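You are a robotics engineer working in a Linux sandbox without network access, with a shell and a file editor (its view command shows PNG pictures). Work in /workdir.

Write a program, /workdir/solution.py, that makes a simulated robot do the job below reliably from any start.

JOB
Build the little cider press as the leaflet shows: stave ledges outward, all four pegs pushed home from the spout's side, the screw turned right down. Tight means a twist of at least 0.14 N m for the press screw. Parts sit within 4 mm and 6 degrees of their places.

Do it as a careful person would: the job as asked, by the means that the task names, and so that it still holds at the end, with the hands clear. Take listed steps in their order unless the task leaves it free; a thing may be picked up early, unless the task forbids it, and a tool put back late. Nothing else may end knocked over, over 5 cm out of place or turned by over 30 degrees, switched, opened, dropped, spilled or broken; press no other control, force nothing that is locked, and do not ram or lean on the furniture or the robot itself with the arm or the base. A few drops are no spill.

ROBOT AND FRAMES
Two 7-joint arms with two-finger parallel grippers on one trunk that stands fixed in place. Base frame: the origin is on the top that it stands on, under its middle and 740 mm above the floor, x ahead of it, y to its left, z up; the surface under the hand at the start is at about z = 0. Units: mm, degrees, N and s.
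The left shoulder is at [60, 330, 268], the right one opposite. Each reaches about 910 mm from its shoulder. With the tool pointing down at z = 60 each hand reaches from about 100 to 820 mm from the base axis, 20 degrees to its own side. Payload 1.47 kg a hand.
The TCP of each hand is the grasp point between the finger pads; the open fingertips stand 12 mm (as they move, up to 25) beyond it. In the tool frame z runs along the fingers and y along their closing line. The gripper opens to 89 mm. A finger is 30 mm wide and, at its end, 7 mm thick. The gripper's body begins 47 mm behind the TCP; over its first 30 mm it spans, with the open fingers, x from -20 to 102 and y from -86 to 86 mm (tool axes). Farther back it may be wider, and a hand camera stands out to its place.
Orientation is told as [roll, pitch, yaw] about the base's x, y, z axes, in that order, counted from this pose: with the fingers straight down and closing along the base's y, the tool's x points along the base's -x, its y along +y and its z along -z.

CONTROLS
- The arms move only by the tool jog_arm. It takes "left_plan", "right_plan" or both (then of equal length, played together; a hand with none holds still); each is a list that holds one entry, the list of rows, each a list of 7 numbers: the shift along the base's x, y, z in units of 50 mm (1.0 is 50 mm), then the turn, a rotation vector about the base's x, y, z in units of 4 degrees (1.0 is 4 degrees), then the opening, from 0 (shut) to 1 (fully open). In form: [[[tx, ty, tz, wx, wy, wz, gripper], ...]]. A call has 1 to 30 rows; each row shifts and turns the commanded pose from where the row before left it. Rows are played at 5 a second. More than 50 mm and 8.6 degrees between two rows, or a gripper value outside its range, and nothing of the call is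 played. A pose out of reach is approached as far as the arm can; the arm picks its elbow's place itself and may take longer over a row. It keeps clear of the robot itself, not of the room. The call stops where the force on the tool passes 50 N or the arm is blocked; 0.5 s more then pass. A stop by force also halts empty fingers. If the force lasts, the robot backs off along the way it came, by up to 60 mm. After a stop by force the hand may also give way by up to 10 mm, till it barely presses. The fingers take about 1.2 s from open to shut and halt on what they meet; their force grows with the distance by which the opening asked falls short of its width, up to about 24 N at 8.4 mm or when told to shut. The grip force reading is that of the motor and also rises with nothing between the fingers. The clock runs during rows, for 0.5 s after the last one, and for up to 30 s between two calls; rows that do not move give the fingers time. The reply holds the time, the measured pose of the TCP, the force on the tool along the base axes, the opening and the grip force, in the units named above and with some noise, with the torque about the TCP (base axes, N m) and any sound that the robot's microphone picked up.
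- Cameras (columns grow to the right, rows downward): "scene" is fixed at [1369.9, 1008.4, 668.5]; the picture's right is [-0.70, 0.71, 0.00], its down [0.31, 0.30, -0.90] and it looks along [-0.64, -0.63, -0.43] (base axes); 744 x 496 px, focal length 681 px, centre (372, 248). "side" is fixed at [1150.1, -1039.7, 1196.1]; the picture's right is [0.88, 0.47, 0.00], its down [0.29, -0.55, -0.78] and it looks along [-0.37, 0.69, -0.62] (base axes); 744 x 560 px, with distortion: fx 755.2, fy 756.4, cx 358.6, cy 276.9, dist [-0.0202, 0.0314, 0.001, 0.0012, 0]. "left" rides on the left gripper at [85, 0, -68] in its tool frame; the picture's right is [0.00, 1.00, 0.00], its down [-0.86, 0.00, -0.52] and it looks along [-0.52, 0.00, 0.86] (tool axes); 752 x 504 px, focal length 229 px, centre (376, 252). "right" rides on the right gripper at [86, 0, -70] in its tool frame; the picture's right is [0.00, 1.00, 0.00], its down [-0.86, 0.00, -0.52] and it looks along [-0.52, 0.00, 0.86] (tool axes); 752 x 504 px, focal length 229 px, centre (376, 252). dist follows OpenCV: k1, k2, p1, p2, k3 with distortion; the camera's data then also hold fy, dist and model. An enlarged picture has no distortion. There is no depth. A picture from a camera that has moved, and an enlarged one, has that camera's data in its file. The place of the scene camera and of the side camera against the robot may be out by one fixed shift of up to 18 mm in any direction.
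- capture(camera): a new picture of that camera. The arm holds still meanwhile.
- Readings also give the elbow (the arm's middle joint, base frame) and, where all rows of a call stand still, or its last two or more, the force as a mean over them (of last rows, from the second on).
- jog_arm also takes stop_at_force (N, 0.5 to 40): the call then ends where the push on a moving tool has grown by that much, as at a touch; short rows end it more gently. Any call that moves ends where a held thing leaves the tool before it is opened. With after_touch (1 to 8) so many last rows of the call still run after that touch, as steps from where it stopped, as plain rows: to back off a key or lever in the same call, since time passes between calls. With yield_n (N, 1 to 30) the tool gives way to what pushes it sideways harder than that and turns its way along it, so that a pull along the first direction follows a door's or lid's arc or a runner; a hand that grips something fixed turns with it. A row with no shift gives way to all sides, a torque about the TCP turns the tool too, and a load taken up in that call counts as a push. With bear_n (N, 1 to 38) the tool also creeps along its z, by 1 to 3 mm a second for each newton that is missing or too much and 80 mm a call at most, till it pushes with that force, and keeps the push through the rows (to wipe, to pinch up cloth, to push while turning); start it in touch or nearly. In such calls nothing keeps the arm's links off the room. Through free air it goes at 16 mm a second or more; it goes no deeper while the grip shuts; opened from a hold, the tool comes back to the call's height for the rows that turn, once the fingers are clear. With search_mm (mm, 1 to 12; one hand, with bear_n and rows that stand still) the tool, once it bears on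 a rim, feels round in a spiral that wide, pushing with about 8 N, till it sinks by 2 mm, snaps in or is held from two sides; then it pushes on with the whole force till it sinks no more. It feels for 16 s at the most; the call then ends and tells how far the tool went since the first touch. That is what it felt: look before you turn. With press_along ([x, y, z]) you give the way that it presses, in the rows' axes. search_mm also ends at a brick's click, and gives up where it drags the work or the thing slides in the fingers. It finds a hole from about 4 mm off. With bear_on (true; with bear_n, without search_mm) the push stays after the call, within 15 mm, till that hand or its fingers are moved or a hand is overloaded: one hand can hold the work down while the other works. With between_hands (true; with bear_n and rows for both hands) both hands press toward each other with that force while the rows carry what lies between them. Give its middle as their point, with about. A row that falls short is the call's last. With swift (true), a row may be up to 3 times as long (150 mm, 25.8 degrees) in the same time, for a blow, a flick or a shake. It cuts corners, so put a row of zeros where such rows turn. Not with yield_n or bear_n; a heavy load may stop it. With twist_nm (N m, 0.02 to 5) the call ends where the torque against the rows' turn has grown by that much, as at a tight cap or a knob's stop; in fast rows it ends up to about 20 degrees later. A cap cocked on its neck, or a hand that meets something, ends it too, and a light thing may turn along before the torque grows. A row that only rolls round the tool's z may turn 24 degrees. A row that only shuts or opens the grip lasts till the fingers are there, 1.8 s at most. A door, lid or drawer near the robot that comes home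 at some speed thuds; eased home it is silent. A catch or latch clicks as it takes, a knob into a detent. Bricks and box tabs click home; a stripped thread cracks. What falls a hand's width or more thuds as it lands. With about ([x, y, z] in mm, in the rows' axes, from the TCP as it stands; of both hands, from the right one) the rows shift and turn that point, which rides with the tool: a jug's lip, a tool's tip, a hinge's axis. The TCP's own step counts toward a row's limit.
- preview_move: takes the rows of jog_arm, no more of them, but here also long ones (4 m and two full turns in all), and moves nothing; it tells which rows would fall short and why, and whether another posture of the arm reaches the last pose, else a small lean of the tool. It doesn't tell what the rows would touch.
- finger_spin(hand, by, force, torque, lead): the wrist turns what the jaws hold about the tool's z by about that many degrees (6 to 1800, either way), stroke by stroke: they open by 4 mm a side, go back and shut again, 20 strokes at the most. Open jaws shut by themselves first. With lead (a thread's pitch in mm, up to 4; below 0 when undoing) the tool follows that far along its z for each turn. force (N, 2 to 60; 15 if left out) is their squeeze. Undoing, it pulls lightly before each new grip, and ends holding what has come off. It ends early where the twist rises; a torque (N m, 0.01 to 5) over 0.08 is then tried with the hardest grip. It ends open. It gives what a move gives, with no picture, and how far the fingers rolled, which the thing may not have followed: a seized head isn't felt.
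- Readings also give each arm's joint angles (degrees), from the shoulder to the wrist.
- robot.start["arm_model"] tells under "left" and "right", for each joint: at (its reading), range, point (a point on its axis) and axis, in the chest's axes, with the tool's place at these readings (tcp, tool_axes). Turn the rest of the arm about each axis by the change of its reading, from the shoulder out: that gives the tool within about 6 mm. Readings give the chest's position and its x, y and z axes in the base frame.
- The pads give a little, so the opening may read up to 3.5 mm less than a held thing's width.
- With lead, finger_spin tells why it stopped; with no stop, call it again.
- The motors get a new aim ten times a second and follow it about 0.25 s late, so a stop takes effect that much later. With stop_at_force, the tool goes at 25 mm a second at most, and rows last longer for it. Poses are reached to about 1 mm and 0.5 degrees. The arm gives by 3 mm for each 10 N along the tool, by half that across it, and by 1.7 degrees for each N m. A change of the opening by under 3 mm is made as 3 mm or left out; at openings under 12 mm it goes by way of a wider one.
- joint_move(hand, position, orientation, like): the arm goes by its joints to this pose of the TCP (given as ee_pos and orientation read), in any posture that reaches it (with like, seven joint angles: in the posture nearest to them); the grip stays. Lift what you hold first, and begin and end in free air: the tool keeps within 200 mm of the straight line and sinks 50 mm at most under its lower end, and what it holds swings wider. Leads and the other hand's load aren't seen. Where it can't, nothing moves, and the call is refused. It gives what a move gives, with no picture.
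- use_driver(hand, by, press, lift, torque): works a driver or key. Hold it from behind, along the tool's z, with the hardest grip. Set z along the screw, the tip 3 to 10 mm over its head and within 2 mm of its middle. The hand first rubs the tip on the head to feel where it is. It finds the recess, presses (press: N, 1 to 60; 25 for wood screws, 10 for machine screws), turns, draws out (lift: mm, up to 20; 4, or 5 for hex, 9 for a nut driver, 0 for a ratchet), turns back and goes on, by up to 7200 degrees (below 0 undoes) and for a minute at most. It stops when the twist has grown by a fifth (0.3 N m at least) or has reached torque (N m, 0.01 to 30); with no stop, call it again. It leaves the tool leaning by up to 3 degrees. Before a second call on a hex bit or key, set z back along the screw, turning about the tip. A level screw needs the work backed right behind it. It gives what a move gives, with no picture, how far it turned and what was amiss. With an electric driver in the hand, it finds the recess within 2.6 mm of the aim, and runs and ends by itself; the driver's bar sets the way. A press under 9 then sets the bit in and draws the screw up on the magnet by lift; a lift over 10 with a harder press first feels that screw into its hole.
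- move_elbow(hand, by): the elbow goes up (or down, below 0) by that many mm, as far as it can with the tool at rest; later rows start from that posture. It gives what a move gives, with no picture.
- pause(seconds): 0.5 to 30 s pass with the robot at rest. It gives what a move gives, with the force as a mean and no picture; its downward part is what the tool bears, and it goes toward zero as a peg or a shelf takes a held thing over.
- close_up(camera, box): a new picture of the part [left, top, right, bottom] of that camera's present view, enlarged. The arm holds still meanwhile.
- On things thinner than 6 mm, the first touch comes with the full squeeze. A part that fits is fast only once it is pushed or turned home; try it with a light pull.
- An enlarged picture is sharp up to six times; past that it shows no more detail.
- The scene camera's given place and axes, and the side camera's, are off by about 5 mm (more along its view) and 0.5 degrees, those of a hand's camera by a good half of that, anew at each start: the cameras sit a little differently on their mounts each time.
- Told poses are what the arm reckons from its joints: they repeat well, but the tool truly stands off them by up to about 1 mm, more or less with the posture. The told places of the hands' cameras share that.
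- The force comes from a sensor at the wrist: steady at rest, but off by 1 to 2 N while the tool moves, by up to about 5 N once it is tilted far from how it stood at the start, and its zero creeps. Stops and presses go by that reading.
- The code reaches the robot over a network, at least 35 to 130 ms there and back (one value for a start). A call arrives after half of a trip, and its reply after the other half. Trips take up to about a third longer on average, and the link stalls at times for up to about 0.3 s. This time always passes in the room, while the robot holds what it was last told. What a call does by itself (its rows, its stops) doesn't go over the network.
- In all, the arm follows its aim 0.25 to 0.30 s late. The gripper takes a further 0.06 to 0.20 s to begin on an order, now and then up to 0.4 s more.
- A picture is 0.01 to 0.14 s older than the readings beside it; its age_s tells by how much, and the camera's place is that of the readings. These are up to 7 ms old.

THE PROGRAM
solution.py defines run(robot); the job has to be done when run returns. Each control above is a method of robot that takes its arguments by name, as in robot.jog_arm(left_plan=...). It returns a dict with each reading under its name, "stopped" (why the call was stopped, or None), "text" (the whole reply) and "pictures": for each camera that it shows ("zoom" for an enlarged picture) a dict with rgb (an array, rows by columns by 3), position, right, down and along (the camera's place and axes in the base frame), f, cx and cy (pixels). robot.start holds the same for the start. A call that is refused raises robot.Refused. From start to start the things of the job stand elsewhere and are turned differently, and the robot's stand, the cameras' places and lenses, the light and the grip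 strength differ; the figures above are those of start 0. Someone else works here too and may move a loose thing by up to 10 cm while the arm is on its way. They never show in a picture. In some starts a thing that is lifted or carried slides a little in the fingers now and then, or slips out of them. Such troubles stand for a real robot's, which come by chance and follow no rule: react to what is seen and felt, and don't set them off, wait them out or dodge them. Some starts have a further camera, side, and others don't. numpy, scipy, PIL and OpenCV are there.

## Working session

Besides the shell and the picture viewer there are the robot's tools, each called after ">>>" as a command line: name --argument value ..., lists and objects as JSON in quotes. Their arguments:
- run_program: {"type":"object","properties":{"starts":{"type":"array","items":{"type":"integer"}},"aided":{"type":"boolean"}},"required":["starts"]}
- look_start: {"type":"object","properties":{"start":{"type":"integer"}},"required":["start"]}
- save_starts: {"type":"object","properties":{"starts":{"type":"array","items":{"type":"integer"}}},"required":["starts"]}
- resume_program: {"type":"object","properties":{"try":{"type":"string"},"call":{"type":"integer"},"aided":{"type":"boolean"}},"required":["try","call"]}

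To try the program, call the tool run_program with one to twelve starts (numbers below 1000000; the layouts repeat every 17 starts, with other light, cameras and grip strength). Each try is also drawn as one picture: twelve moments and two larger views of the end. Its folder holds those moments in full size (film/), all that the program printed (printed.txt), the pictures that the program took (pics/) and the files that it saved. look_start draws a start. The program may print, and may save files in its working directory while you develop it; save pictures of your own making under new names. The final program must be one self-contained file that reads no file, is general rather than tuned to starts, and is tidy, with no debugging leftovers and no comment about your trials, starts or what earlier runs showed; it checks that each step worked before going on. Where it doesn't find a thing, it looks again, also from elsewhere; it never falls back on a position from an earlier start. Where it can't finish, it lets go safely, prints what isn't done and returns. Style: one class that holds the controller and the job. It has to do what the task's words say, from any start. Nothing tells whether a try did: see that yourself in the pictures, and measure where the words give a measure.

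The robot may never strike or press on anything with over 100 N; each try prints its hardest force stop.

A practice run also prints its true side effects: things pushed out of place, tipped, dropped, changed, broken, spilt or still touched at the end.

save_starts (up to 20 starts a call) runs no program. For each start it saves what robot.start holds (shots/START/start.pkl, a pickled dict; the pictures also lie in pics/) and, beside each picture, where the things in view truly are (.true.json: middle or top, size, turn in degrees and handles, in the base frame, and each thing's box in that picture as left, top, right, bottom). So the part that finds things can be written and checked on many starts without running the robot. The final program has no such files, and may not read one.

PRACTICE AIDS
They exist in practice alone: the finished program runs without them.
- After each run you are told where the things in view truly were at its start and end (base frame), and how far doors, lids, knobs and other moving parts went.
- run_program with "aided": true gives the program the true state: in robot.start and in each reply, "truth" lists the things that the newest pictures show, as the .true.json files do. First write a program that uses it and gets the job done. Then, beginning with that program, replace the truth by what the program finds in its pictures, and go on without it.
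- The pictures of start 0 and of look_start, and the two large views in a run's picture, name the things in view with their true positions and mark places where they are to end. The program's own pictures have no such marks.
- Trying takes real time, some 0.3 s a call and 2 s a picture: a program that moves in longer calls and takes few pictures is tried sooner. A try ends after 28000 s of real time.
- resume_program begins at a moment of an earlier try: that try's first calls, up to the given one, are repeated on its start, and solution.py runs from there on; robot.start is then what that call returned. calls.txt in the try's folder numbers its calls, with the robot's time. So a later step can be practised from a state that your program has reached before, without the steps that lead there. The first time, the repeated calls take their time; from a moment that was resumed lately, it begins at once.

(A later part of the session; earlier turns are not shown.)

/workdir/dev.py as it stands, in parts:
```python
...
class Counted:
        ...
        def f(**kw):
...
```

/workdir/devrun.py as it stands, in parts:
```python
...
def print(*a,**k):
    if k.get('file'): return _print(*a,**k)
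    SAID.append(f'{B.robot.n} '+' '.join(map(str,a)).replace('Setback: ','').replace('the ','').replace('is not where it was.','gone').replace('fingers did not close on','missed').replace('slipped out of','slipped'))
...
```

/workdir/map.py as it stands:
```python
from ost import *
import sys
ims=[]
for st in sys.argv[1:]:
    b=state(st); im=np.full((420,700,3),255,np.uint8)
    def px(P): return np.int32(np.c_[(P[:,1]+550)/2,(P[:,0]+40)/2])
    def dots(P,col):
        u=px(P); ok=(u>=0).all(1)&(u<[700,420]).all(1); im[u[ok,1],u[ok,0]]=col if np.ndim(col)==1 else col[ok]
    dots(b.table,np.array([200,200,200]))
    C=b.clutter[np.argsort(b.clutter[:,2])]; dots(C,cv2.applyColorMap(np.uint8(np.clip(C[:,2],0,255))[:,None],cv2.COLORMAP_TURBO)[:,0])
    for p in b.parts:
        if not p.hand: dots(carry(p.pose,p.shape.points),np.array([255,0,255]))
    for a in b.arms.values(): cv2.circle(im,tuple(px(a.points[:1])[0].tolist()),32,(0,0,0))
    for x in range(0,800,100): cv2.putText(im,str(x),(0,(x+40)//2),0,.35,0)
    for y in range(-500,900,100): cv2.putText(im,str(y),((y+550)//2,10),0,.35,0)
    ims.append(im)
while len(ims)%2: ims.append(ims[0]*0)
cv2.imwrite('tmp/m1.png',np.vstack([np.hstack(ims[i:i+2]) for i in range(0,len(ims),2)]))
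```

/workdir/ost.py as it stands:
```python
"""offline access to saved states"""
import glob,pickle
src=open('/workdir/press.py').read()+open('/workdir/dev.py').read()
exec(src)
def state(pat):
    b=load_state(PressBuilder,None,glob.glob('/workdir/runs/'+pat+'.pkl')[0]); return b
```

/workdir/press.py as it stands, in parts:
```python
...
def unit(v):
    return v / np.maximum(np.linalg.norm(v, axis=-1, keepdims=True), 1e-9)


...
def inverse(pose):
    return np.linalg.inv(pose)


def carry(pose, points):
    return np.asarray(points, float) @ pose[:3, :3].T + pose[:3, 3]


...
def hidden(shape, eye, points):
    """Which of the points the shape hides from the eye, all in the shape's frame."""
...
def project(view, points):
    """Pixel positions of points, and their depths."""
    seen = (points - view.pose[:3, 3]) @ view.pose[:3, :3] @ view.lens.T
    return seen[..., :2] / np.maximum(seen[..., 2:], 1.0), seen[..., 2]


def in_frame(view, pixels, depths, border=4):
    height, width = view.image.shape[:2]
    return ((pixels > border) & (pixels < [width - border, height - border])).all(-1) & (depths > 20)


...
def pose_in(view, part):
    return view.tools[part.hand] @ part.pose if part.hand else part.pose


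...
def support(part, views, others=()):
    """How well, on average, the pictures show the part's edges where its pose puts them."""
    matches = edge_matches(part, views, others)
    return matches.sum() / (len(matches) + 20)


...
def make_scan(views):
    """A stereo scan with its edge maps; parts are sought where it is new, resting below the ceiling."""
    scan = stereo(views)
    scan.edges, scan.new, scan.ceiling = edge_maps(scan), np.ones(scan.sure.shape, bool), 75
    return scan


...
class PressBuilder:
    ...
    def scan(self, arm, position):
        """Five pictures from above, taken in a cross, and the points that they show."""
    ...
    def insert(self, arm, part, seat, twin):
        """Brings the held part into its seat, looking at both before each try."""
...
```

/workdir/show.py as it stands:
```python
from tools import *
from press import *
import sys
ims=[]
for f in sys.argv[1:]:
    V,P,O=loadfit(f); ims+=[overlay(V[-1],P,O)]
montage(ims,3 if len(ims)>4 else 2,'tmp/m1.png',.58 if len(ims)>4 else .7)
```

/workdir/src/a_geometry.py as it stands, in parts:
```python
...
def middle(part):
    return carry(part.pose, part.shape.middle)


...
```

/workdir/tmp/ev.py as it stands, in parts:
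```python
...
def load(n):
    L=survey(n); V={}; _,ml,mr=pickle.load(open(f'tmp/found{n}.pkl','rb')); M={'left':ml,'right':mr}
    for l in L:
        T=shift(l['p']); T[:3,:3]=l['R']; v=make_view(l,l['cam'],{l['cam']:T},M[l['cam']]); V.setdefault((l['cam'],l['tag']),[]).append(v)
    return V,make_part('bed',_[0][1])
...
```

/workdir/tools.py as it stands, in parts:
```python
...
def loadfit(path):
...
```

```bash
cd /workdir && ./lg 029_start6 166 200 200 | grep -v "^#"; sed -n 186,200p runs/029_start6/calls.txt | cut -c1-150; ls runs/029_start6/pics | sed -n 1,400p | awk '/^01[89]|^020/' | head -20 | tr '\n' ' '; ls runs/029_start6/film | head -20 | tr '\n' ' '
```

```text
167 r 251.6 [606.2,-127.5,147.0] [0.0,0.2,-84.2] F [0.06,0.18,-0.24] T [-0.04,0.02,0.01] g 20.0 
168 r 254.3 [606.1,-127.5,102.4] [0.0,0.2,-84.2] F [0.07,0.01,-0.03] T [-0.03,0.01,0.01] g 20.0 
169 r 255.9 [606.1,-127.5,102.5] [0.0,0.2,-84.2] F [0.01,0.06,0.14] T [0.0,0.01,0.01] g 10.8 
170 r 258.4 [605.7,-127.2,143.3] [0.1,0.3,-84.2] F [0.0,0.2,-0.5] T [-0.03,0.02,0.0] g 0.0 ['row 11: the held thing left the tool; the commanded pose is now the measured one']
171 r 260.2 [605.8,-127.2,143.4] [0.1,0.3,-84.2] F [0.03,0.06,0.03] T [0.01,0.02,0.0] g 30.0 
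172 joint r 263.1 [515.1,-135.5,312.6] [0.1,11.9,180.0] F [-0.2,0.3,-0.2] T [-0.04,-0.03,-0.01] g 30.0 
173 r 264.3 [515.3,-135.4,312.7] [0.2,11.9,-179.9] F [-0.14,0.33,-0.1] T [-0.05,-0.01,-0.01] g 30.0 
175 r 265.5 [545.4,-135.1,312.9] [0.2,11.9,-179.9] F [0.42,0.24,0.02] T [-0.05,-0.03,0.0] g 30.0 
177 r 266.8 [515.2,-105.1,313.1] [0.2,11.9,-179.9] F [-0.65,0.44,0.04] T [0.02,-0.04,0.01] g 30.0 
179 r 268.0 [485.4,-134.9,312.7] [0.1,11.9,-179.9] F [-0.47,-0.01,-0.02] T [-0.04,-0.01,-0.01] g 30.0 
181 r 269.3 [514.9,-165.2,313.2] [0.2,11.9,-179.9] F [0.47,-0.18,0.09] T [-0.07,-0.05,-0.01] g 30.0 
183 joint r 301.6 [652.8,-163.8,109.7] [-0.9,1.0,94.3] F [0.3,0.1,0.0] T [-0.02,0.04,0.01] g 30.0 
184 r 303.0 [652.7,-163.8,109.8] [-0.9,1.0,94.3] F [0.14,0.02,0.03] T [-0.03,-0.01,0.01] g 34.8 
186 r 304.8 [612.5,-226.9,85.6] [-0.9,1.0,94.3] F [0.1,-0.03,-0.22] T [-0.04,0.03,0.01] g 34.8 
188 r 307.7 [619.9,-224.3,82.2] [5.3,0.4,94.4] F [0.18,0.06,-0.18] T [0.0,0.06,0.02] g 34.8 
189 r 310.7 [615.7,-225.7,37.6] [5.2,0.4,94.4] F [0.09,0.01,-0.18] T [0.0,0.03,0.01] g 34.8 
190 r 312.3 [615.9,-225.7,37.7] [5.2,0.4,94.5] F [0.59,-0.02,-0.05] T [-0.07,-0.04,0.01] g 26.4 
191 r 315.4 [616.0,-225.5,82.3] [4.9,0.5,93.7] F [-0.16,1.8,-7.09] T [-0.08,-0.1,-0.37] g 26.4 
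192 joint r 319.6 [590.1,-336.7,72.1] [-0.1,-0.7,168.1] F [-0.3,0.3,-1.1] T [-0.04,-0.03,0.03] g 0.0 ['stopped: the held thing left the tool; the commanded pose is now the measured one']
193 r 321.3 [591.4,-334.7,73.0] [-0.1,-0.4,168.2] F [0.01,0.1,-0.03] T [-0.02,0.02,0.01] g 30.0 ['heard: thud,thud,thud,thud']
194 joint r 323.1 [520.1,-336.7,313.5] [0.1,12.2,179.9] F [-0.2,-0.1,0.0] T [0.02,-0.03,0.0] g 30.0 
195 r 324.3 [520.3,-336.7,313.2] [0.1,12.1,179.9] F [0.02,0.12,-0.18] T [-0.03,0.0,-0.01] g 30.0 
197 r 325.6 [550.5,-336.5,312.4] [0.1,12.0,179.9] F [0.42,0.03,-0.16] T [-0.02,-0.03,-0.01] g 30.0 
199 r 326.8 [520.9,-307.0,313.2] [0.1,12.1,179.9] F [-0.45,0.47,-0.3] T [-0.01,0.0,0.0] g 30.0 
186 304.8 s jog_arm
187 304.9 s close_up
188 307.7 s jog_arm
189 310.7 s jog_arm
190 312.3 s jog_arm
191 315.4 s jog_arm
192 319.6 s joint_move
193 321.3 s jog_arm
194 323.1 s joint_move
195 324.3 s jog_arm
196 324.4 s close_up
197 325.6 s jog_arm
198 325.6 s close_up
199 326.8 s jog_arm
200 326.9 s close_up
00_0s.png 01_73s.png 02_197s.png 03_350s.png 04_806s.png 05_1309s.png 06_1857s.png 07_2600s.png 08_3592s.png 09_4207s.png 10_4934s.png 11_5550s.png 
```

```bash
cd /workdir && ./p show.py runs/029_start6/fit018*_inspect.pkl runs/029_start6/fit017*scan.pkl 2>&1 | tail -3; ./p map.py 029_start6/state182 && cp tmp/m1.png tmp/m2.png; ./p show.py runs/029_start6/fit018*_inspect.pkl runs/029_start6/fit0181_scan.pkl; python3 -c "
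import cv2,numpy as np
a=cv2.imread('/workdir/tmp/m1.png');b=cv2.imread('/workdir/tmp/m2.png')[:,:700]
b=cv2.copyMakeBorder(b,0,0,0,a.shape[1]-700,0)
cv2.imwrite('/workdir/tmp/m1.png',np.vstack([a,b]))"
```

```text
    V,(P,O)=pickle.load(open(glob.glob('/workdir/runs/'+path)[0],'rb'))
                             ~~~~~~~~~~~~~~~~~~~~~~~~~~~~~~~~^^^
IndexError: list index out of rangeTraceback (most recent call last):
  File "/workdir/show.py", line 6, in <module>
    V,P,O=loadfit(f); ims+=[overlay(V[-1],P,O)]
          ~~~~~~~^^^
  File "/workdir/tools.py", line 32, in loadfit
    V,(P,O)=pickle.load(open(glob.glob('/workdir/runs/'+path)[0],'rb'))
                             ~~~~~~~~~~~~~~~~~~~~~~~~~~~~~~~~^^^
IndexError: list index out of range
```

View /workdir/tmp/m1.png

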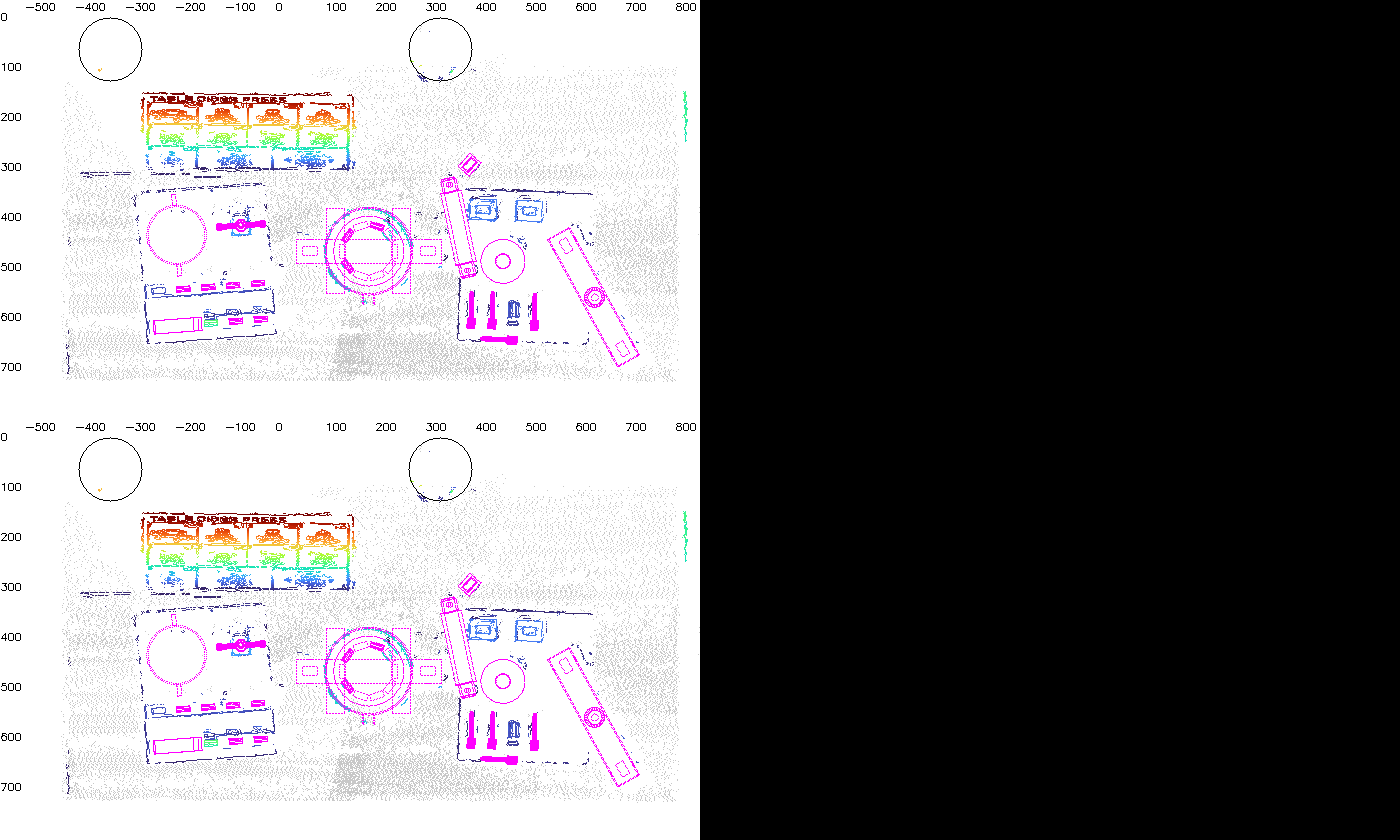

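```bash
cd /workdir && ./p show.py '029_start6/fit018*_inspect.pkl' '029_start6/fit018*_scan.pkl' '029_start11/fit033*_scan.pkl' '029_start11/fit045*_inspect.pkl' 2>&1 | tail -2
```

```text
(no output)
```

View /workdir/tmp/m1.png

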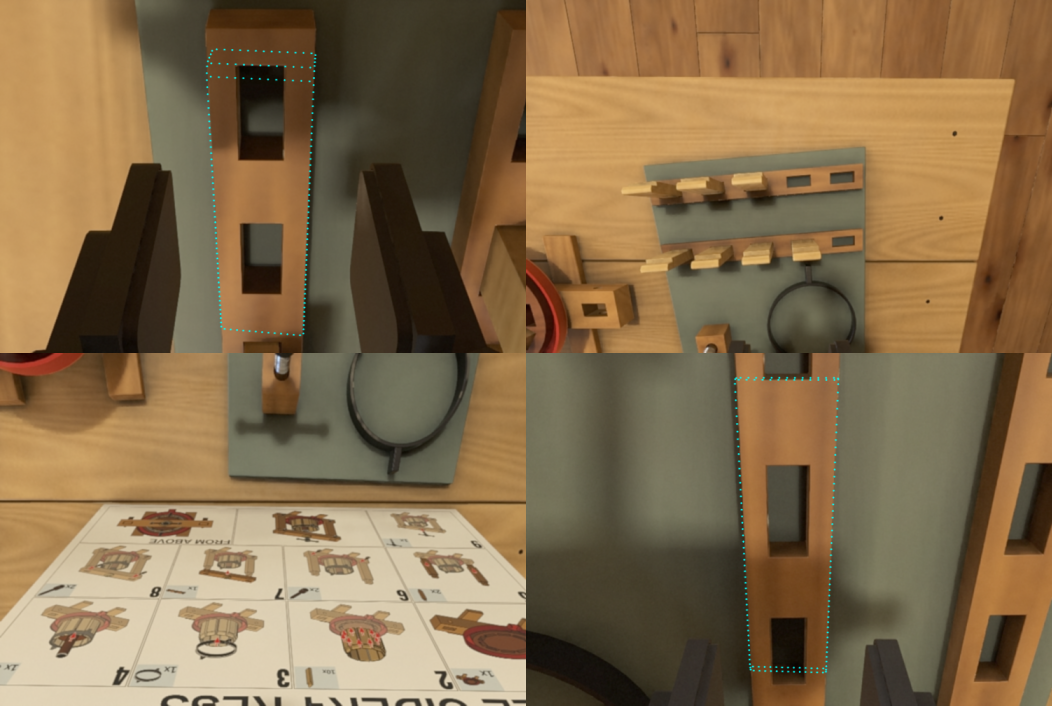

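```bash
cd /workdir
cat tools.py | sed -n 25,45p; cat > tmp/col.py <<'EOF'
import sys; sys.path.insert(0,'/workdir')
from tools import *
from press import *
import re
def skin_colours(part,view,others):
    pose=pose_in(view,part); eye=carry(inverse(pose),view.pose[:3,3]); sh=part.shape
    idx=np.nonzero((unit(eye-sh.skin)*sh.skin_normals).sum(1)>0.3)[0]; idx=idx[~hidden(sh,eye,sh.skin[idx])]
    P=carry(pose,sh.skin[idx]); px,d=project(view,P); ok=in_frame(view,px,d)
    for o in others:
        if o.name=='finger':
            b=inverse(pose_in(view,o)); ok&=~hidden(o.shape,carry(b,view.pose[:3,3]),carry(b,P))
    px=np.int32(px[ok]+.5); return np.log(view.image[px[:,1],px[:,0]]+8)
R={}
for run in sys.argv[1:]:
  for d in sorted(glob.glob(f'runs/{run}*')):
    for fn in sorted(glob.glob(d+'/fit*_inspect.pkl'))[:32]:
        V,P,O=loadfit(fn[5:]); p=P[0]; O=[o for o in O if np.abs(o.pose-p.pose).max()>1e-6]
        C=np.concatenate([skin_colours(p,v,O) for v in V])
        if len(C)<10: continue
        rg=C[:,0]-C[:,1]; bg=C[:,2]-C[:,1]
        out=(np.hypot(rg-np.median(rg),bg-np.median(bg))>0.15).mean()
        R.setdefault((d[9:],p.name,abs(p.pose[2,2])>.9),[]).append((support(p,V,O),np.median(C[:,1]),np.median(rg),np.median(bg),out,int(fn[-16:-12])))
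pickle.dump(R,open('tmp/col.pkl','wb'))
EOF
./p tmp/col.py 029_; cat > tmp/col2.py <<'EOF'
import pickle,numpy as np
R=pickle.load(open('/workdir/tmp/col.pkl','rb'))
for k,v in sorted(R.items(),key=lambda kv:kv[0][1]):
    v=np.array(v)
    if k[1]=='stave' and k[2]: print(k,len(v),' '.join(f'{a:.2f}..{b:.2f}' for a,b in zip(v.min(0)[:5],v.max(0)[:5])))
    elif k[1]=='stave':
        for r in v[:5]: print(k,r.round(2).tolist())
for n in ('hoop','plate','upright','peg','beam','screw'):
    v=np.concatenate([v for k,v in R.items() if k[1]==n]); print(n,np.sort(v[:,0]).round(2)[:14],'out',np.sort(v[:,4]).round(2)[-8:])
EOF
./p tmp/col2.py
```

```text
        P=p.edges_in(view,part,list(parts)+list(others))[1]
        for u in p.project(view,P)[0]: cv2.circle(im,tuple(int(round(x*16)) for x in u),11,(0,255,255) if colors is None else colors[k],-1,cv2.LINE_AA,4)
    return im
def heat(z): return np.ascontiguousarray(cv2.applyColorMap(np.clip((z+15)*255/140,0,255).astype(np.uint8),cv2.COLORMAP_TURBO)[...,::-1])
def loadfit(path):
    import press as p
    from types import SimpleNamespace as NS
    V,(P,O)=pickle.load(open(glob.glob('/workdir/runs/'+path)[0],'rb'))
    views=[NS(**{**v,'image':cv2.GaussianBlur(cv2.imdecode(v['image'],1).astype(np.float32),(0,0),.7)}) for v in V]
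    def mk(name,pose,hand):
        q=p.make_part(name,pose,p.FINGERS[1 if pose[1,3]>0 else -1] if name=='finger' else None); q.hand=hand; return q
    parts=[mk(n,b,h) for n,a,h,b in P]
    for q,x in zip(parts,P): q.before=x[1]
    others=[mk(*o) for o in O if not any(o[0]==q.name and np.allclose(o[1],q.pose) for q in parts)]
    return views,parts,others
('start10', 'stave', np.True_) 10 0.61..0.67 3.75..4.81 0.30..0.53 -0.91..-0.58 0.03..0.45
('start11', 'stave', np.True_) 13 0.27..0.66 3.95..5.08 0.10..0.52 -0.88..-0.22 0.02..0.41
('start11', 'stave', np.False_) [0.57, 4.03, 0.48, -0.62, 0.38, 455.0]
('start11', 'stave', np.False_) [0.61, 4.06, 0.51, -0.72, 0.22, 460.0]
('start13', 'stave', np.True_) 16 0.38..0.70 3.95..4.90 0.14..0.46 -0.81..-0.26 0.03..0.45
('start13', 'stave', np.False_) [0.59, 4.39, 0.44, -0.62, 0.22, 507.0]
('start13', 'stave', np.False_) [0.59, 4.46, 0.43, -0.59, 0.23, 513.0]
('start13', 'stave', np.False_) [0.58, 4.43, 0.43, -0.62, 0.26, 519.0]
('start13', 'stave', np.False_) [0.72, 5.03, 0.25, -0.58, 0.02, 541.0]
('start13', 'stave', np.False_) [0.69, 5.04, 0.25, -0.58, 0.02, 550.0]
('start14', 'stave', np.True_) 10 0.61..0.67 3.78..4.71 0.32..0.58 -0.89..-0.59 0.04..0.55
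('start15', 'stave', np.True_) 10 0.63..0.68 3.94..4.77 0.28..0.50 -0.84..-0.50 0.06..0.42
('start4', 'stave', np.True_) 10 0.64..0.68 3.88..4.63 0.35..0.49 -0.85..-0.64 0.03..0.48
('start6', 'stave', np.True_) 12 0.36..0.66 4.01..4.74 0.30..0.49 -0.85..-0.60 0.03..0.47
('start6', 'stave', np.False_) [0.53, 3.84, 0.47, -0.62, 0.42, 187.0]
('start7', 'stave', np.True_) 10 0.63..0.69 4.01..4.65 0.37..0.54 -0.92..-0.67 0.01..0.42
('start8', 'stave', np.True_) 10 0.62..0.69 3.73..4.72 0.32..0.54 -0.89..-0.63 0.06..0.46
('start9', 'stave', np.True_) 10 0.61..0.68 3.77..4.58 0.32..0.52 -0.96..-0.60 0.03..0.38
hoop [0.6  0.62 0.64 0.66 0.66 0.67 0.67 0.67 0.69] out [0.05 0.07 0.09 0.09 0.11 0.16 0.17 0.56]
plate [0.66 0.66 0.68 0.69 0.71 0.71 0.72 0.73 0.75 0.75] out [0.26 0.26 0.26 0.27 0.27 0.32 0.33 0.34]
upright [0.38 0.62 0.65 0.66 0.66 0.66 0.66 0.67 0.67 0.68 0.68 0.69 0.69 0.69] out [0.07 0.07 0.09 0.12 0.16 0.17 0.22 0.32]
peg [0.33 0.36 0.39 0.39 0.43 0.44 0.64 0.65 0.66 0.66 0.69 0.7  0.7  0.7 ] out [0.55 0.55 0.58 0.59 0.59 0.66 0.69 0.72]
beam [0.69 0.7  0.72 0.73 0.74 0.74 0.76] out [0.14 0.15 0.16 0.18 0.18 0.2  0.4 ]
screw [0.71 0.73 0.75 0.75 0.75 0.76] out [0.2  0.24 0.26 0.29 0.29 0.32]
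```

```bash
cd /workdir && cat > lx <<'EOF'
#!/bin/bash
# lx RUN N [before] [after]: comment lines around the Nth exception
grep "^#" runs/$1*/log.txt | grep -v "found\|fit guide" | sed -e 's/np.float64//g' -e 's/, /,/g' -e 's/  */ /g' | cut -c3-200 | awk -v n=$2 -v b=${3:-6} -v a=${4:-2} '{L[NR]=$0} /^EXC/{k++; if(k==n)m=NR} END{for(i=m-b;i<=m+a;i++) print L[i]}'
EOF
chmod +x lx; ./lx 029_start11 1 9 3; echo; ./lx 029_start13 1 9 5; echo; grep "survey 4\|survey 5\|found peg" runs/029_start10/log.txt runs/029_start10/printed.txt | cut -c1-150; head -c 400 runs/029_start10/printed.txt
```

```text
put stave left cost 1.0 [9]
fit held stave [ 2.92 0.68 0.01 -0.23 -1.26 0.72] s0.56/0.57 6s
enter True [-0.14 -0.27 1.03 -0.3 -0.05 -0.29]
fit sits stave [ 0.48 -0.15 -0.08 0.41 -0.17 0.33] s0.67/0.42
sits True short 1.0
tate 303 ['stave']
aside stave
inspect stave ([245.8,-6.9,15.5],[-2.8,0.1,0.1]) left grip ([14.8,0.0,94.8],[180.0,-45.0,180.0]) 27
fit inspect stave [-5.01 -0.56 -2.31 0. 0. 8.07] s0.29/0.39
EXC the stave is not where it was
tate 309 ['stave']
survey_again [241. -7. 61.] new [('stave',([241.7,-6.5,27.8],[3.0,0.1,0.2]),(0.38))] missing {} 55
tate 321 ['stave']


fit scene bed [ 0. 0. 0. -0. 0. -0.] s0.77
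scene [-9.04 -2.44 14.58 -0.75 -0.1 0.28]
survey 430 {}
tate 93 []
aside upright
inspect upright ([419.7,406.5,19.8],[-176.3,14.3,-66.5]) right grip ([0.0,-17.6,160.2],[90.0,-60.0,180.0]) 36
fit inspect upright [-0.61 -0.32 -0.71 0.2 0.32 0.04] s0.75/0.71
put upright right cost 12.1 ([329.0,-350.0,14.7],[-90.0,0.0,-90.0])
EXC the upright slipped out of the right hand
tate 106 []
inspect stave ([603.4,-223.9,10.6],[0.4,-0.4,-0.0]) right grip ([0.0,0.0,91.0],[-90.0,0.0,180.0]) 11
fit inspect stave [-0.87 1.42 -0.08 -0.08 0.07 -0.4 ] s0.66/0.67
put stave right cost 0.0 [2]
fit held stave [ 0.11 0.13 3.68 -0.63 0.01 -0.08] s0.69/0.52 2s

runs/029_start10/log.txt:#   found peg ([667.7, 490.9, 6.8], [134.2, 85.2, -157.4]) 0.65
runs/029_start10/log.txt:#   found peg ([599.0, 436.5, 24.0], [-88.4, 82.3, 91.5]) 0.55
runs/029_start10/log.txt:#   found peg ([599.9, 520.7, 20.1], [80.2, 79.9, -99.8]) 0.52
runs/029_start10/log.txt:#   found peg ([266.7, 76.6, 21.2], [-50.5, 81.2, 37.2]) 0.41
92 survey 398 {}
470 Setback: the fingers did not close on the peg.
527 aside peg
527 Setback: the peg cannot be gripped.
538 survey_again [267.  60.  23.] new [('peg', ([273.0, 96.8, 30.6], [-136.7, 78.8, -47.7]), np.float64(0.41))] missing {} 19
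538 aside peg
538 Setback: the peg cannot be gripped.
549 survey_again [273.  80.  33.] new [('peg', ([268.4, 60.2, 30.9], [95.9, 40.3, -16.1]), np.floa
```

```bash
cd /workdir && ./lg 029_start13 98 106 200 | grep -v "^#"; ./lx 029_start13 2 8 3; echo; grep "found stave" runs/029_start11/log.txt runs/029_start13/log.txt | cut -c18-100
```

```text
99 r 155.4 [397.6,260.7,141.7] [-14.3,-6.1,95.0] F [-0.03,-0.24,0.43] T [-0.01,0.02,0.01] g 44.3 
100 r 158.6 [408.7,266.8,98.4] [-14.3,-6.1,95.0] F [0.01,-0.09,0.34] T [0.01,0.04,0.01] g 44.3 
101 r 160.3 [408.5,266.9,98.5] [-14.3,-6.2,95.0] F [-0.13,-0.04,0.4] T [0.0,0.02,0.0] g 36.0 
102 r 163.6 [408.2,266.7,143.3] [-14.3,-6.0,95.0] F [-0.03,-0.11,-0.81] T [-0.08,0.06,-0.01] g 36.0 
103 r 166.5 [408.2,266.8,240.5] [-14.3,-6.1,95.0] F [-0.1,-0.48,-0.61] T [-0.07,0.08,0.0] g 36.0 
104 joint r 170.4 [489.0,-350.1,239.8] [0.0,-30.0,179.9] F [-0.5,0.0,-1.6] T [0.01,-0.17,0.0] g 36.0 
105 r 172.0 [489.5,-350.1,156.7] [0.1,-30.2,179.9] F [-0.2,-0.1,-0.1] T [0.04,-0.07,0.0] g 0.0 ['row 5: the held thing left the tool; the commanded pose is now the measured one']
106 r 173.9 [489.2,-350.0,156.4] [0.1,-30.1,179.9] F [-0.43,-0.03,-0.28] T [0.04,-0.08,0.0] g 30.1 
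fit held stave [-0.34 -0.29 0.59 -0.04 -0.13 -0.07] s0.66/0.54 3s
enter True [ 0.48 0.02 0.23 0.07 -0.17 -0.05]
fit sits stave [-0.67 -0.33 0.11 0.24 0.07 -0.47] s0.71/0.53
sits True short 0.3
tate 327 ['stave']
aside stave
inspect stave ([247.1,-8.0,35.4],[0.7,0.2,-0.3]) left grip ([18.1,0.0,90.5],[180.0,-60.0,180.0]) 27
fit inspect stave [ 0.05 -0.24 1.03 -0.05 -0.02 -3.47] s0.48/0.46
EXC the fingers did not close on the stave
tate 337 ['stave']
aside stave
inspect stave ([247.2,-8.2,36.4],[-2.8,0.1,-0.3]) left grip ([14.8,0.0,94.8],[0.0,45.0,180.0]) 27

log.txt:#   found stave ([531.2, -30.8, 13.5], [-0.9, 0.2, 0.1]) 0.53
log.txt:#   found stave ([603.2, -32.8, 12.1], [-1.1, 0.1, 0.0]) 0.53
log.txt:#   found stave ([600.6, -132.1, 13.7], [-0.2, -0.4, 0.1]) 0.56
log.txt:#   found stave ([597.2, -232.4, 12.5], [-2.2, -0.1, 0.5]) 0.56
log.txt:#   found stave ([601.9, -82.6, 15.2], [-2.0, -0.2, 0.1]) 0.52
log.txt:#   found stave ([599.4, -183.1, 10.2], [-1.8, -0.1, -0.2]) 0.52
log.txt:#   found stave ([525.3, -230.9, 10.6], [-1.5, -0.3, 0.2]) 0.5
log.txt:#   found stave ([529.8, -80.5, 13.8], [-2.2, -0.0, 0.2]) 0.53
log.txt:#   found stave ([527.8, -130.8, 6.7], [-1.8, 0.3, -0.4]) 0.43
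log.txt:#   found stave ([245.8, -6.9, 15.5], [-2.8, 0.1, 0.1]) 0.37
log.txt:#   found stave ([530.3, -224.3, 12.1], [0.8, -0.0, 0.4]) 0.6
log.txt:#   found stave ([603.4, -223.9, 10.6], [0.4, -0.4, -0.0]) 0.6
log.txt:#   found stave ([529.6, -124.8, 12.4], [-0.4, -0.3, -0.2]) 0.51
log.txt:#   found stave ([602.8, -173.4, 9.7], [0.3, -0.3, 0.0]) 0.58
log.txt:#   found stave ([526.8, -24.1, 7.7], [5.2, -0.1, 0.1]) 0.49
log.txt:#   found stave ([529.3, -175.0, 9.3], [1.2, 0.3, -0.1]) 0.55
log.txt:#   found stave ([598.5, -24.9, 11.4], [1.0, -0.1, -0.3]) 0.47
log.txt:#   found stave ([598.8, -73.9, 15.8], [1.3, 0.5, -0.1]) 0.5
log.txt:#   found stave ([247.1, -8.0, 35.4], [0.7, 0.2, -0.3]) 0.46
log.txt:#   found stave ([527.6, -74.1, -2.2], [5.3, 0.0, 0.2]) 0.45
```

```bash
cd /workdir && cat > tmp/ds.py <<'EOF'
import sys; sys.path.insert(0,'/workdir')
from ost import *
from tools import loadfit
import re
def first_scans(run):
    fs=sorted(glob.glob(f'runs/{run}/state*.pkl'),key=lambda f:int(f.split('state')[-1][:-4])); b=state(fs[0][5:-4])
    S=[]
    for fn in sorted(glob.glob(f'runs/{run}/fit*_scan.pkl'))[:5]:
        V=loadfit(fn[5:])[0]
        for v in V: v.pose=v.told@b.arms[v.camera].mount
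        S.append(make_scan(V))
    return b,S
def truths(run):
    T=[]
    for fn in sorted(glob.glob(f'runs/{run}/fit*_inspect.pkl')):
        V,P,O=loadfit(fn[5:]); p=P[0]
        if support(p,V,O)>0.615 and not any(np.linalg.norm(middle(p)-middle(q))<10 for q in T): T.append(p)
    return [(p.name,p.pose) for p in T]
if __name__=='__main__':
    for run in sys.argv[1:]:
        t=time.time(); b,S=first_scans(run)
        for s in S:
            for v in s.views: v.image=v.image.astype(np.float16)
        pickle.dump((S,truths(run),b.parts[0].pose),open(f'tmp/ds_{run}.pkl','wb')); print(run,round(time.time()-t))
EOF
df -h /workdir | tail -1; du -sh runs; (./p tmp/ds.py 029_start{4,7,8,9,10} & ./p tmp/ds.py 029_start{11,13,14,15}; wait); ./p show.py '029_start11/fit030*_inspect.pkl' '029_start13/fit033[0-2]_inspect.pkl' '029_start10/fit008*_scan.pkl' '029_start10/fit005*_scan.pkl'; ls runs/029_start10/*scan* | head -5
```

```text
/dev/vda        252G  9.8G   72G  12% /
8.2G	runs
runs/029_start10/fit0015_scan.pkl
runs/029_start10/fit0041_scan.pkl
runs/029_start10/fit0052_scan.pkl
runs/029_start10/fit0080_scan.pkl
runs/029_start10/fit0091_scan.pklTraceback (most recent call last):
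  File "/workdir/tmp/ds.py", line 24, in <module>
    pickle.dump((S,truths(run),b.parts[0].pose),open(f'tmp/ds_{run}.pkl','wb')); print(run,round(time.time()-t))
                                                                                 ~~~~~^^^^^^^^^^^^^^^^^^^^^^^^^^
  File "<string>", line 4, in print
AttributeError: 'NoneType' object has no attribute 'robot'
Traceback (most recent call last):
  File "/workdir/tmp/ds.py", line 24, in <module>
    pickle.dump((S,truths(run),b.parts[0].pose),open(f'tmp/ds_{run}.pkl','wb')); print(run,round(time.time()-t))
                                                                                 ~~~~~^^^^^^^^^^^^^^^^^^^^^^^^^^
  File "<string>", line 4, in print
AttributeError: 'NoneType' object has no attribute 'robot'
Traceback (most recent call last):
  File "/workdir/show.py", line 6, in <module>
    V,P,O=loadfit(f); ims+=[overlay(V[-1],P,O)]
          ~~~~~~~^^^
  File "/workdir/tools.py", line 32, in loadfit
    V,(P,O)=pickle.load(open(glob.glob('/workdir/runs/'+path)[0],'rb'))
                             ~~~~~~~~~~~~~~~~~~~~~~~~~~~~~~~~^^^
IndexError: list index out of range
```

View /workdir/tmp/m1.png

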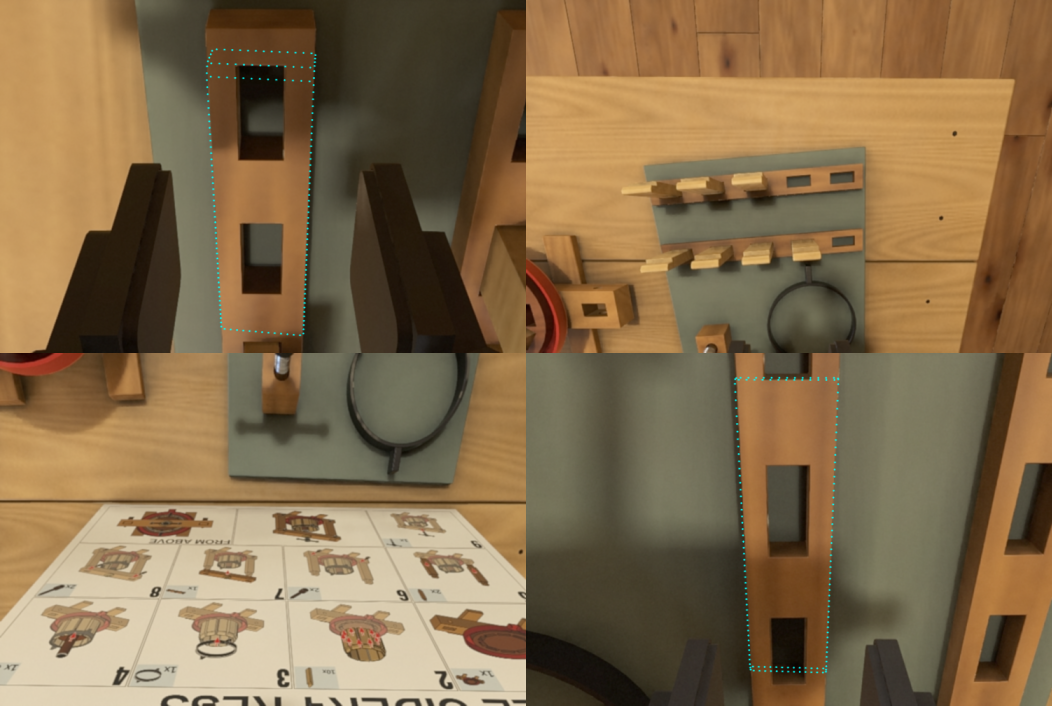

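```bash
cd /workdir && sed -i "s/    if k.get('file'): return _print/    if k.get('file') or B is None: return _print/" devrun.py; (./p tmp/ds.py 029_start{4,7,8,9,10} & ./p tmp/ds.py 029_start{11,13,14,15}; wait) | tr '\n' ' '; ./p show.py '029_start11/fit030*_inspect.pkl' '029_start10/fit0041_scan.pkl' '029_start10/fit0091_scan.pkl' '029_start7/fit005*_scan.pkl'
```

```text
029_start11 9 029_start13 9 029_start14 9 029_start15 9 029_start4 9 029_start7 9 029_start8 9 029_start9 9 029_start10 7 
```

View /workdir/tmp/m1.png

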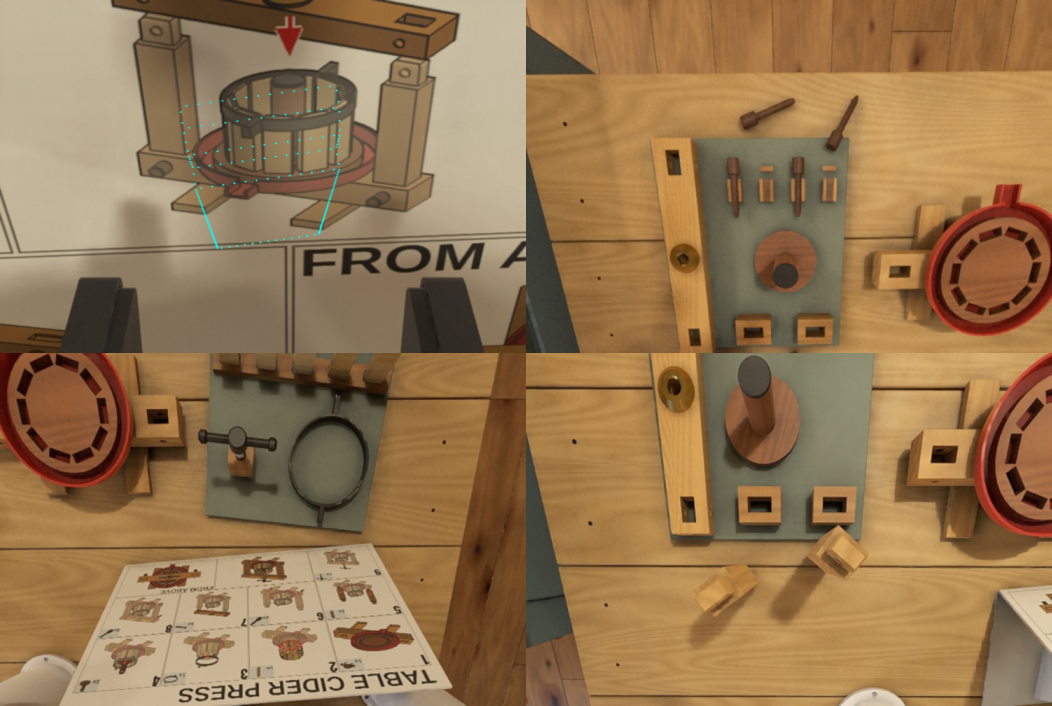

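```bash
cd /workdir && cat > tmp/pm.py <<'EOF'
import sys; sys.path.insert(0,'/workdir')
from ost import *
ims=[]
for r,k in ((4,4),(7,4),(8,4),(9,4),(10,4),(11,4),(13,3),(14,4),(15,0),(4,1),(9,2),(13,2)):
    S,T,bed=pickle.load(open(f'tmp/ds_029_start{r}.pkl','rb')); scan=S[k]
    table = np.median(scan.colours[scan.sure & (abs(scan.points[..., 2]) < 4)], axis=0)
    ratio = np.log((scan.colours + 8) / (table + 8)); br=ratio[..., :2].mean(-1)
    paper=(ratio[...,2]-ratio[...,0]>0.35)&(ratio[...,2]>0.2)
    pr=cv2.blur(np.float32(paper),(41,41))>0.3
    im=scan.colours.copy(); im[paper]=im[paper]*[.5,1,.5]; im[pr&~paper]=im[pr&~paper]*[.4,.4,1]+[0,0,90]
    ims.append(im.clip(0,255).astype(np.uint8)[...,::-1])
cv2.imwrite('tmp/m1.png',np.vstack([np.hstack(ims[i:i+4]) for i in (0,4,8)]))
EOF
./p tmp/pm.py; cat > tmp/ie.py <<'EOF'
import sys; sys.path.insert(0,'/workdir')
from tools import *
from press import *
def marks(part,views,others):
    sh=part.shape; inner=cKDTree(sh.points[~sh.smooth]).query(sh.skin)[0]>3; G=[]
    for view in views:
        pose=pose_in(view,part); eye=carry(inverse(pose),view.pose[:3,3])
        idx=np.nonzero(inner&((unit(eye-sh.skin)*sh.skin_normals).sum(1)>0.5))[0]; idx=idx[~hidden(sh,eye,sh.skin[idx])]
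        P=carry(pose,sh.skin[idx]); px,d=project(view,P); ok=in_frame(view,px,d)
        for o in others:
            b=inverse(pose_in(view,o)); ok&=~hidden(o.shape,carry(b,view.pose[:3,3]),carry(b,P))
        if ok.sum()<5: continue
        lg=np.log(view.image+15); g=np.hypot(cv2.Sobel(lg,-1,1,0,scale=.125),cv2.Sobel(lg,-1,0,1,scale=.125)).max(2)
        k=int(view.lens[0,0]/np.median(d)*2)+1
        g=cv2.dilate(g,np.ones((k,k)))
        px=np.int32(px[ok]+.5); G.append(g[px[:,1],px[:,0]])
    G=np.concatenate(G+[[0]]); return [(G>t).mean().round(2) for t in (.04,.07,.1)]
R={}
for d in sorted(glob.glob('runs/029_*')):
    for fn in sorted(glob.glob(d+'/fit*_inspect.pkl'))[:32]:
        V,P,O=loadfit(fn[5:]); p=P[0]
        if p.name not in('stave','upright'): continue
        s=support(p,V,O); m=marks(p,V,O)
        if p.name=='stave' and abs(p.pose[2,2])<.9: print(fn[9:],round(s,2),m)
        elif s>.6: R.setdefault(p.name,[]).append(m)
for k,v in R.items(): print(k,np.percentile(v,[50,90,100],axis=0).tolist())
EOF
./p tmp/ie.py | sed 's/np.float64//g'
```

```text
start11/fit0455_inspect.pkl 0.57 [(0.57), (0.39), (0.32)]
start11/fit0460_inspect.pkl 0.61 [(0.6), (0.41), (0.35)]
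start13/fit0507_inspect.pkl 0.59 [(0.33), (0.29), (0.27)]
start13/fit0513_inspect.pkl 0.59 [(0.39), (0.35), (0.32)]
start13/fit0519_inspect.pkl 0.58 [(0.36), (0.33), (0.31)]
start13/fit0541_inspect.pkl 0.72 [(0.0), (0.0), (0.0)]
start13/fit0550_inspect.pkl 0.69 [(0.0), (0.0), (0.0)]
start6/fit0187_inspect.pkl 0.53 [(0.48), (0.33), (0.28)]
stave [[0.0, 0.0, 0.0], [0.0, 0.0, 0.0], [0.33, 0.17, 0.0]]
upright [[0.13, 0.025, 0.01], [0.7740000000000001, 0.12400000000000014, 0.03], [1.0, 0.88, 0.33]]
```

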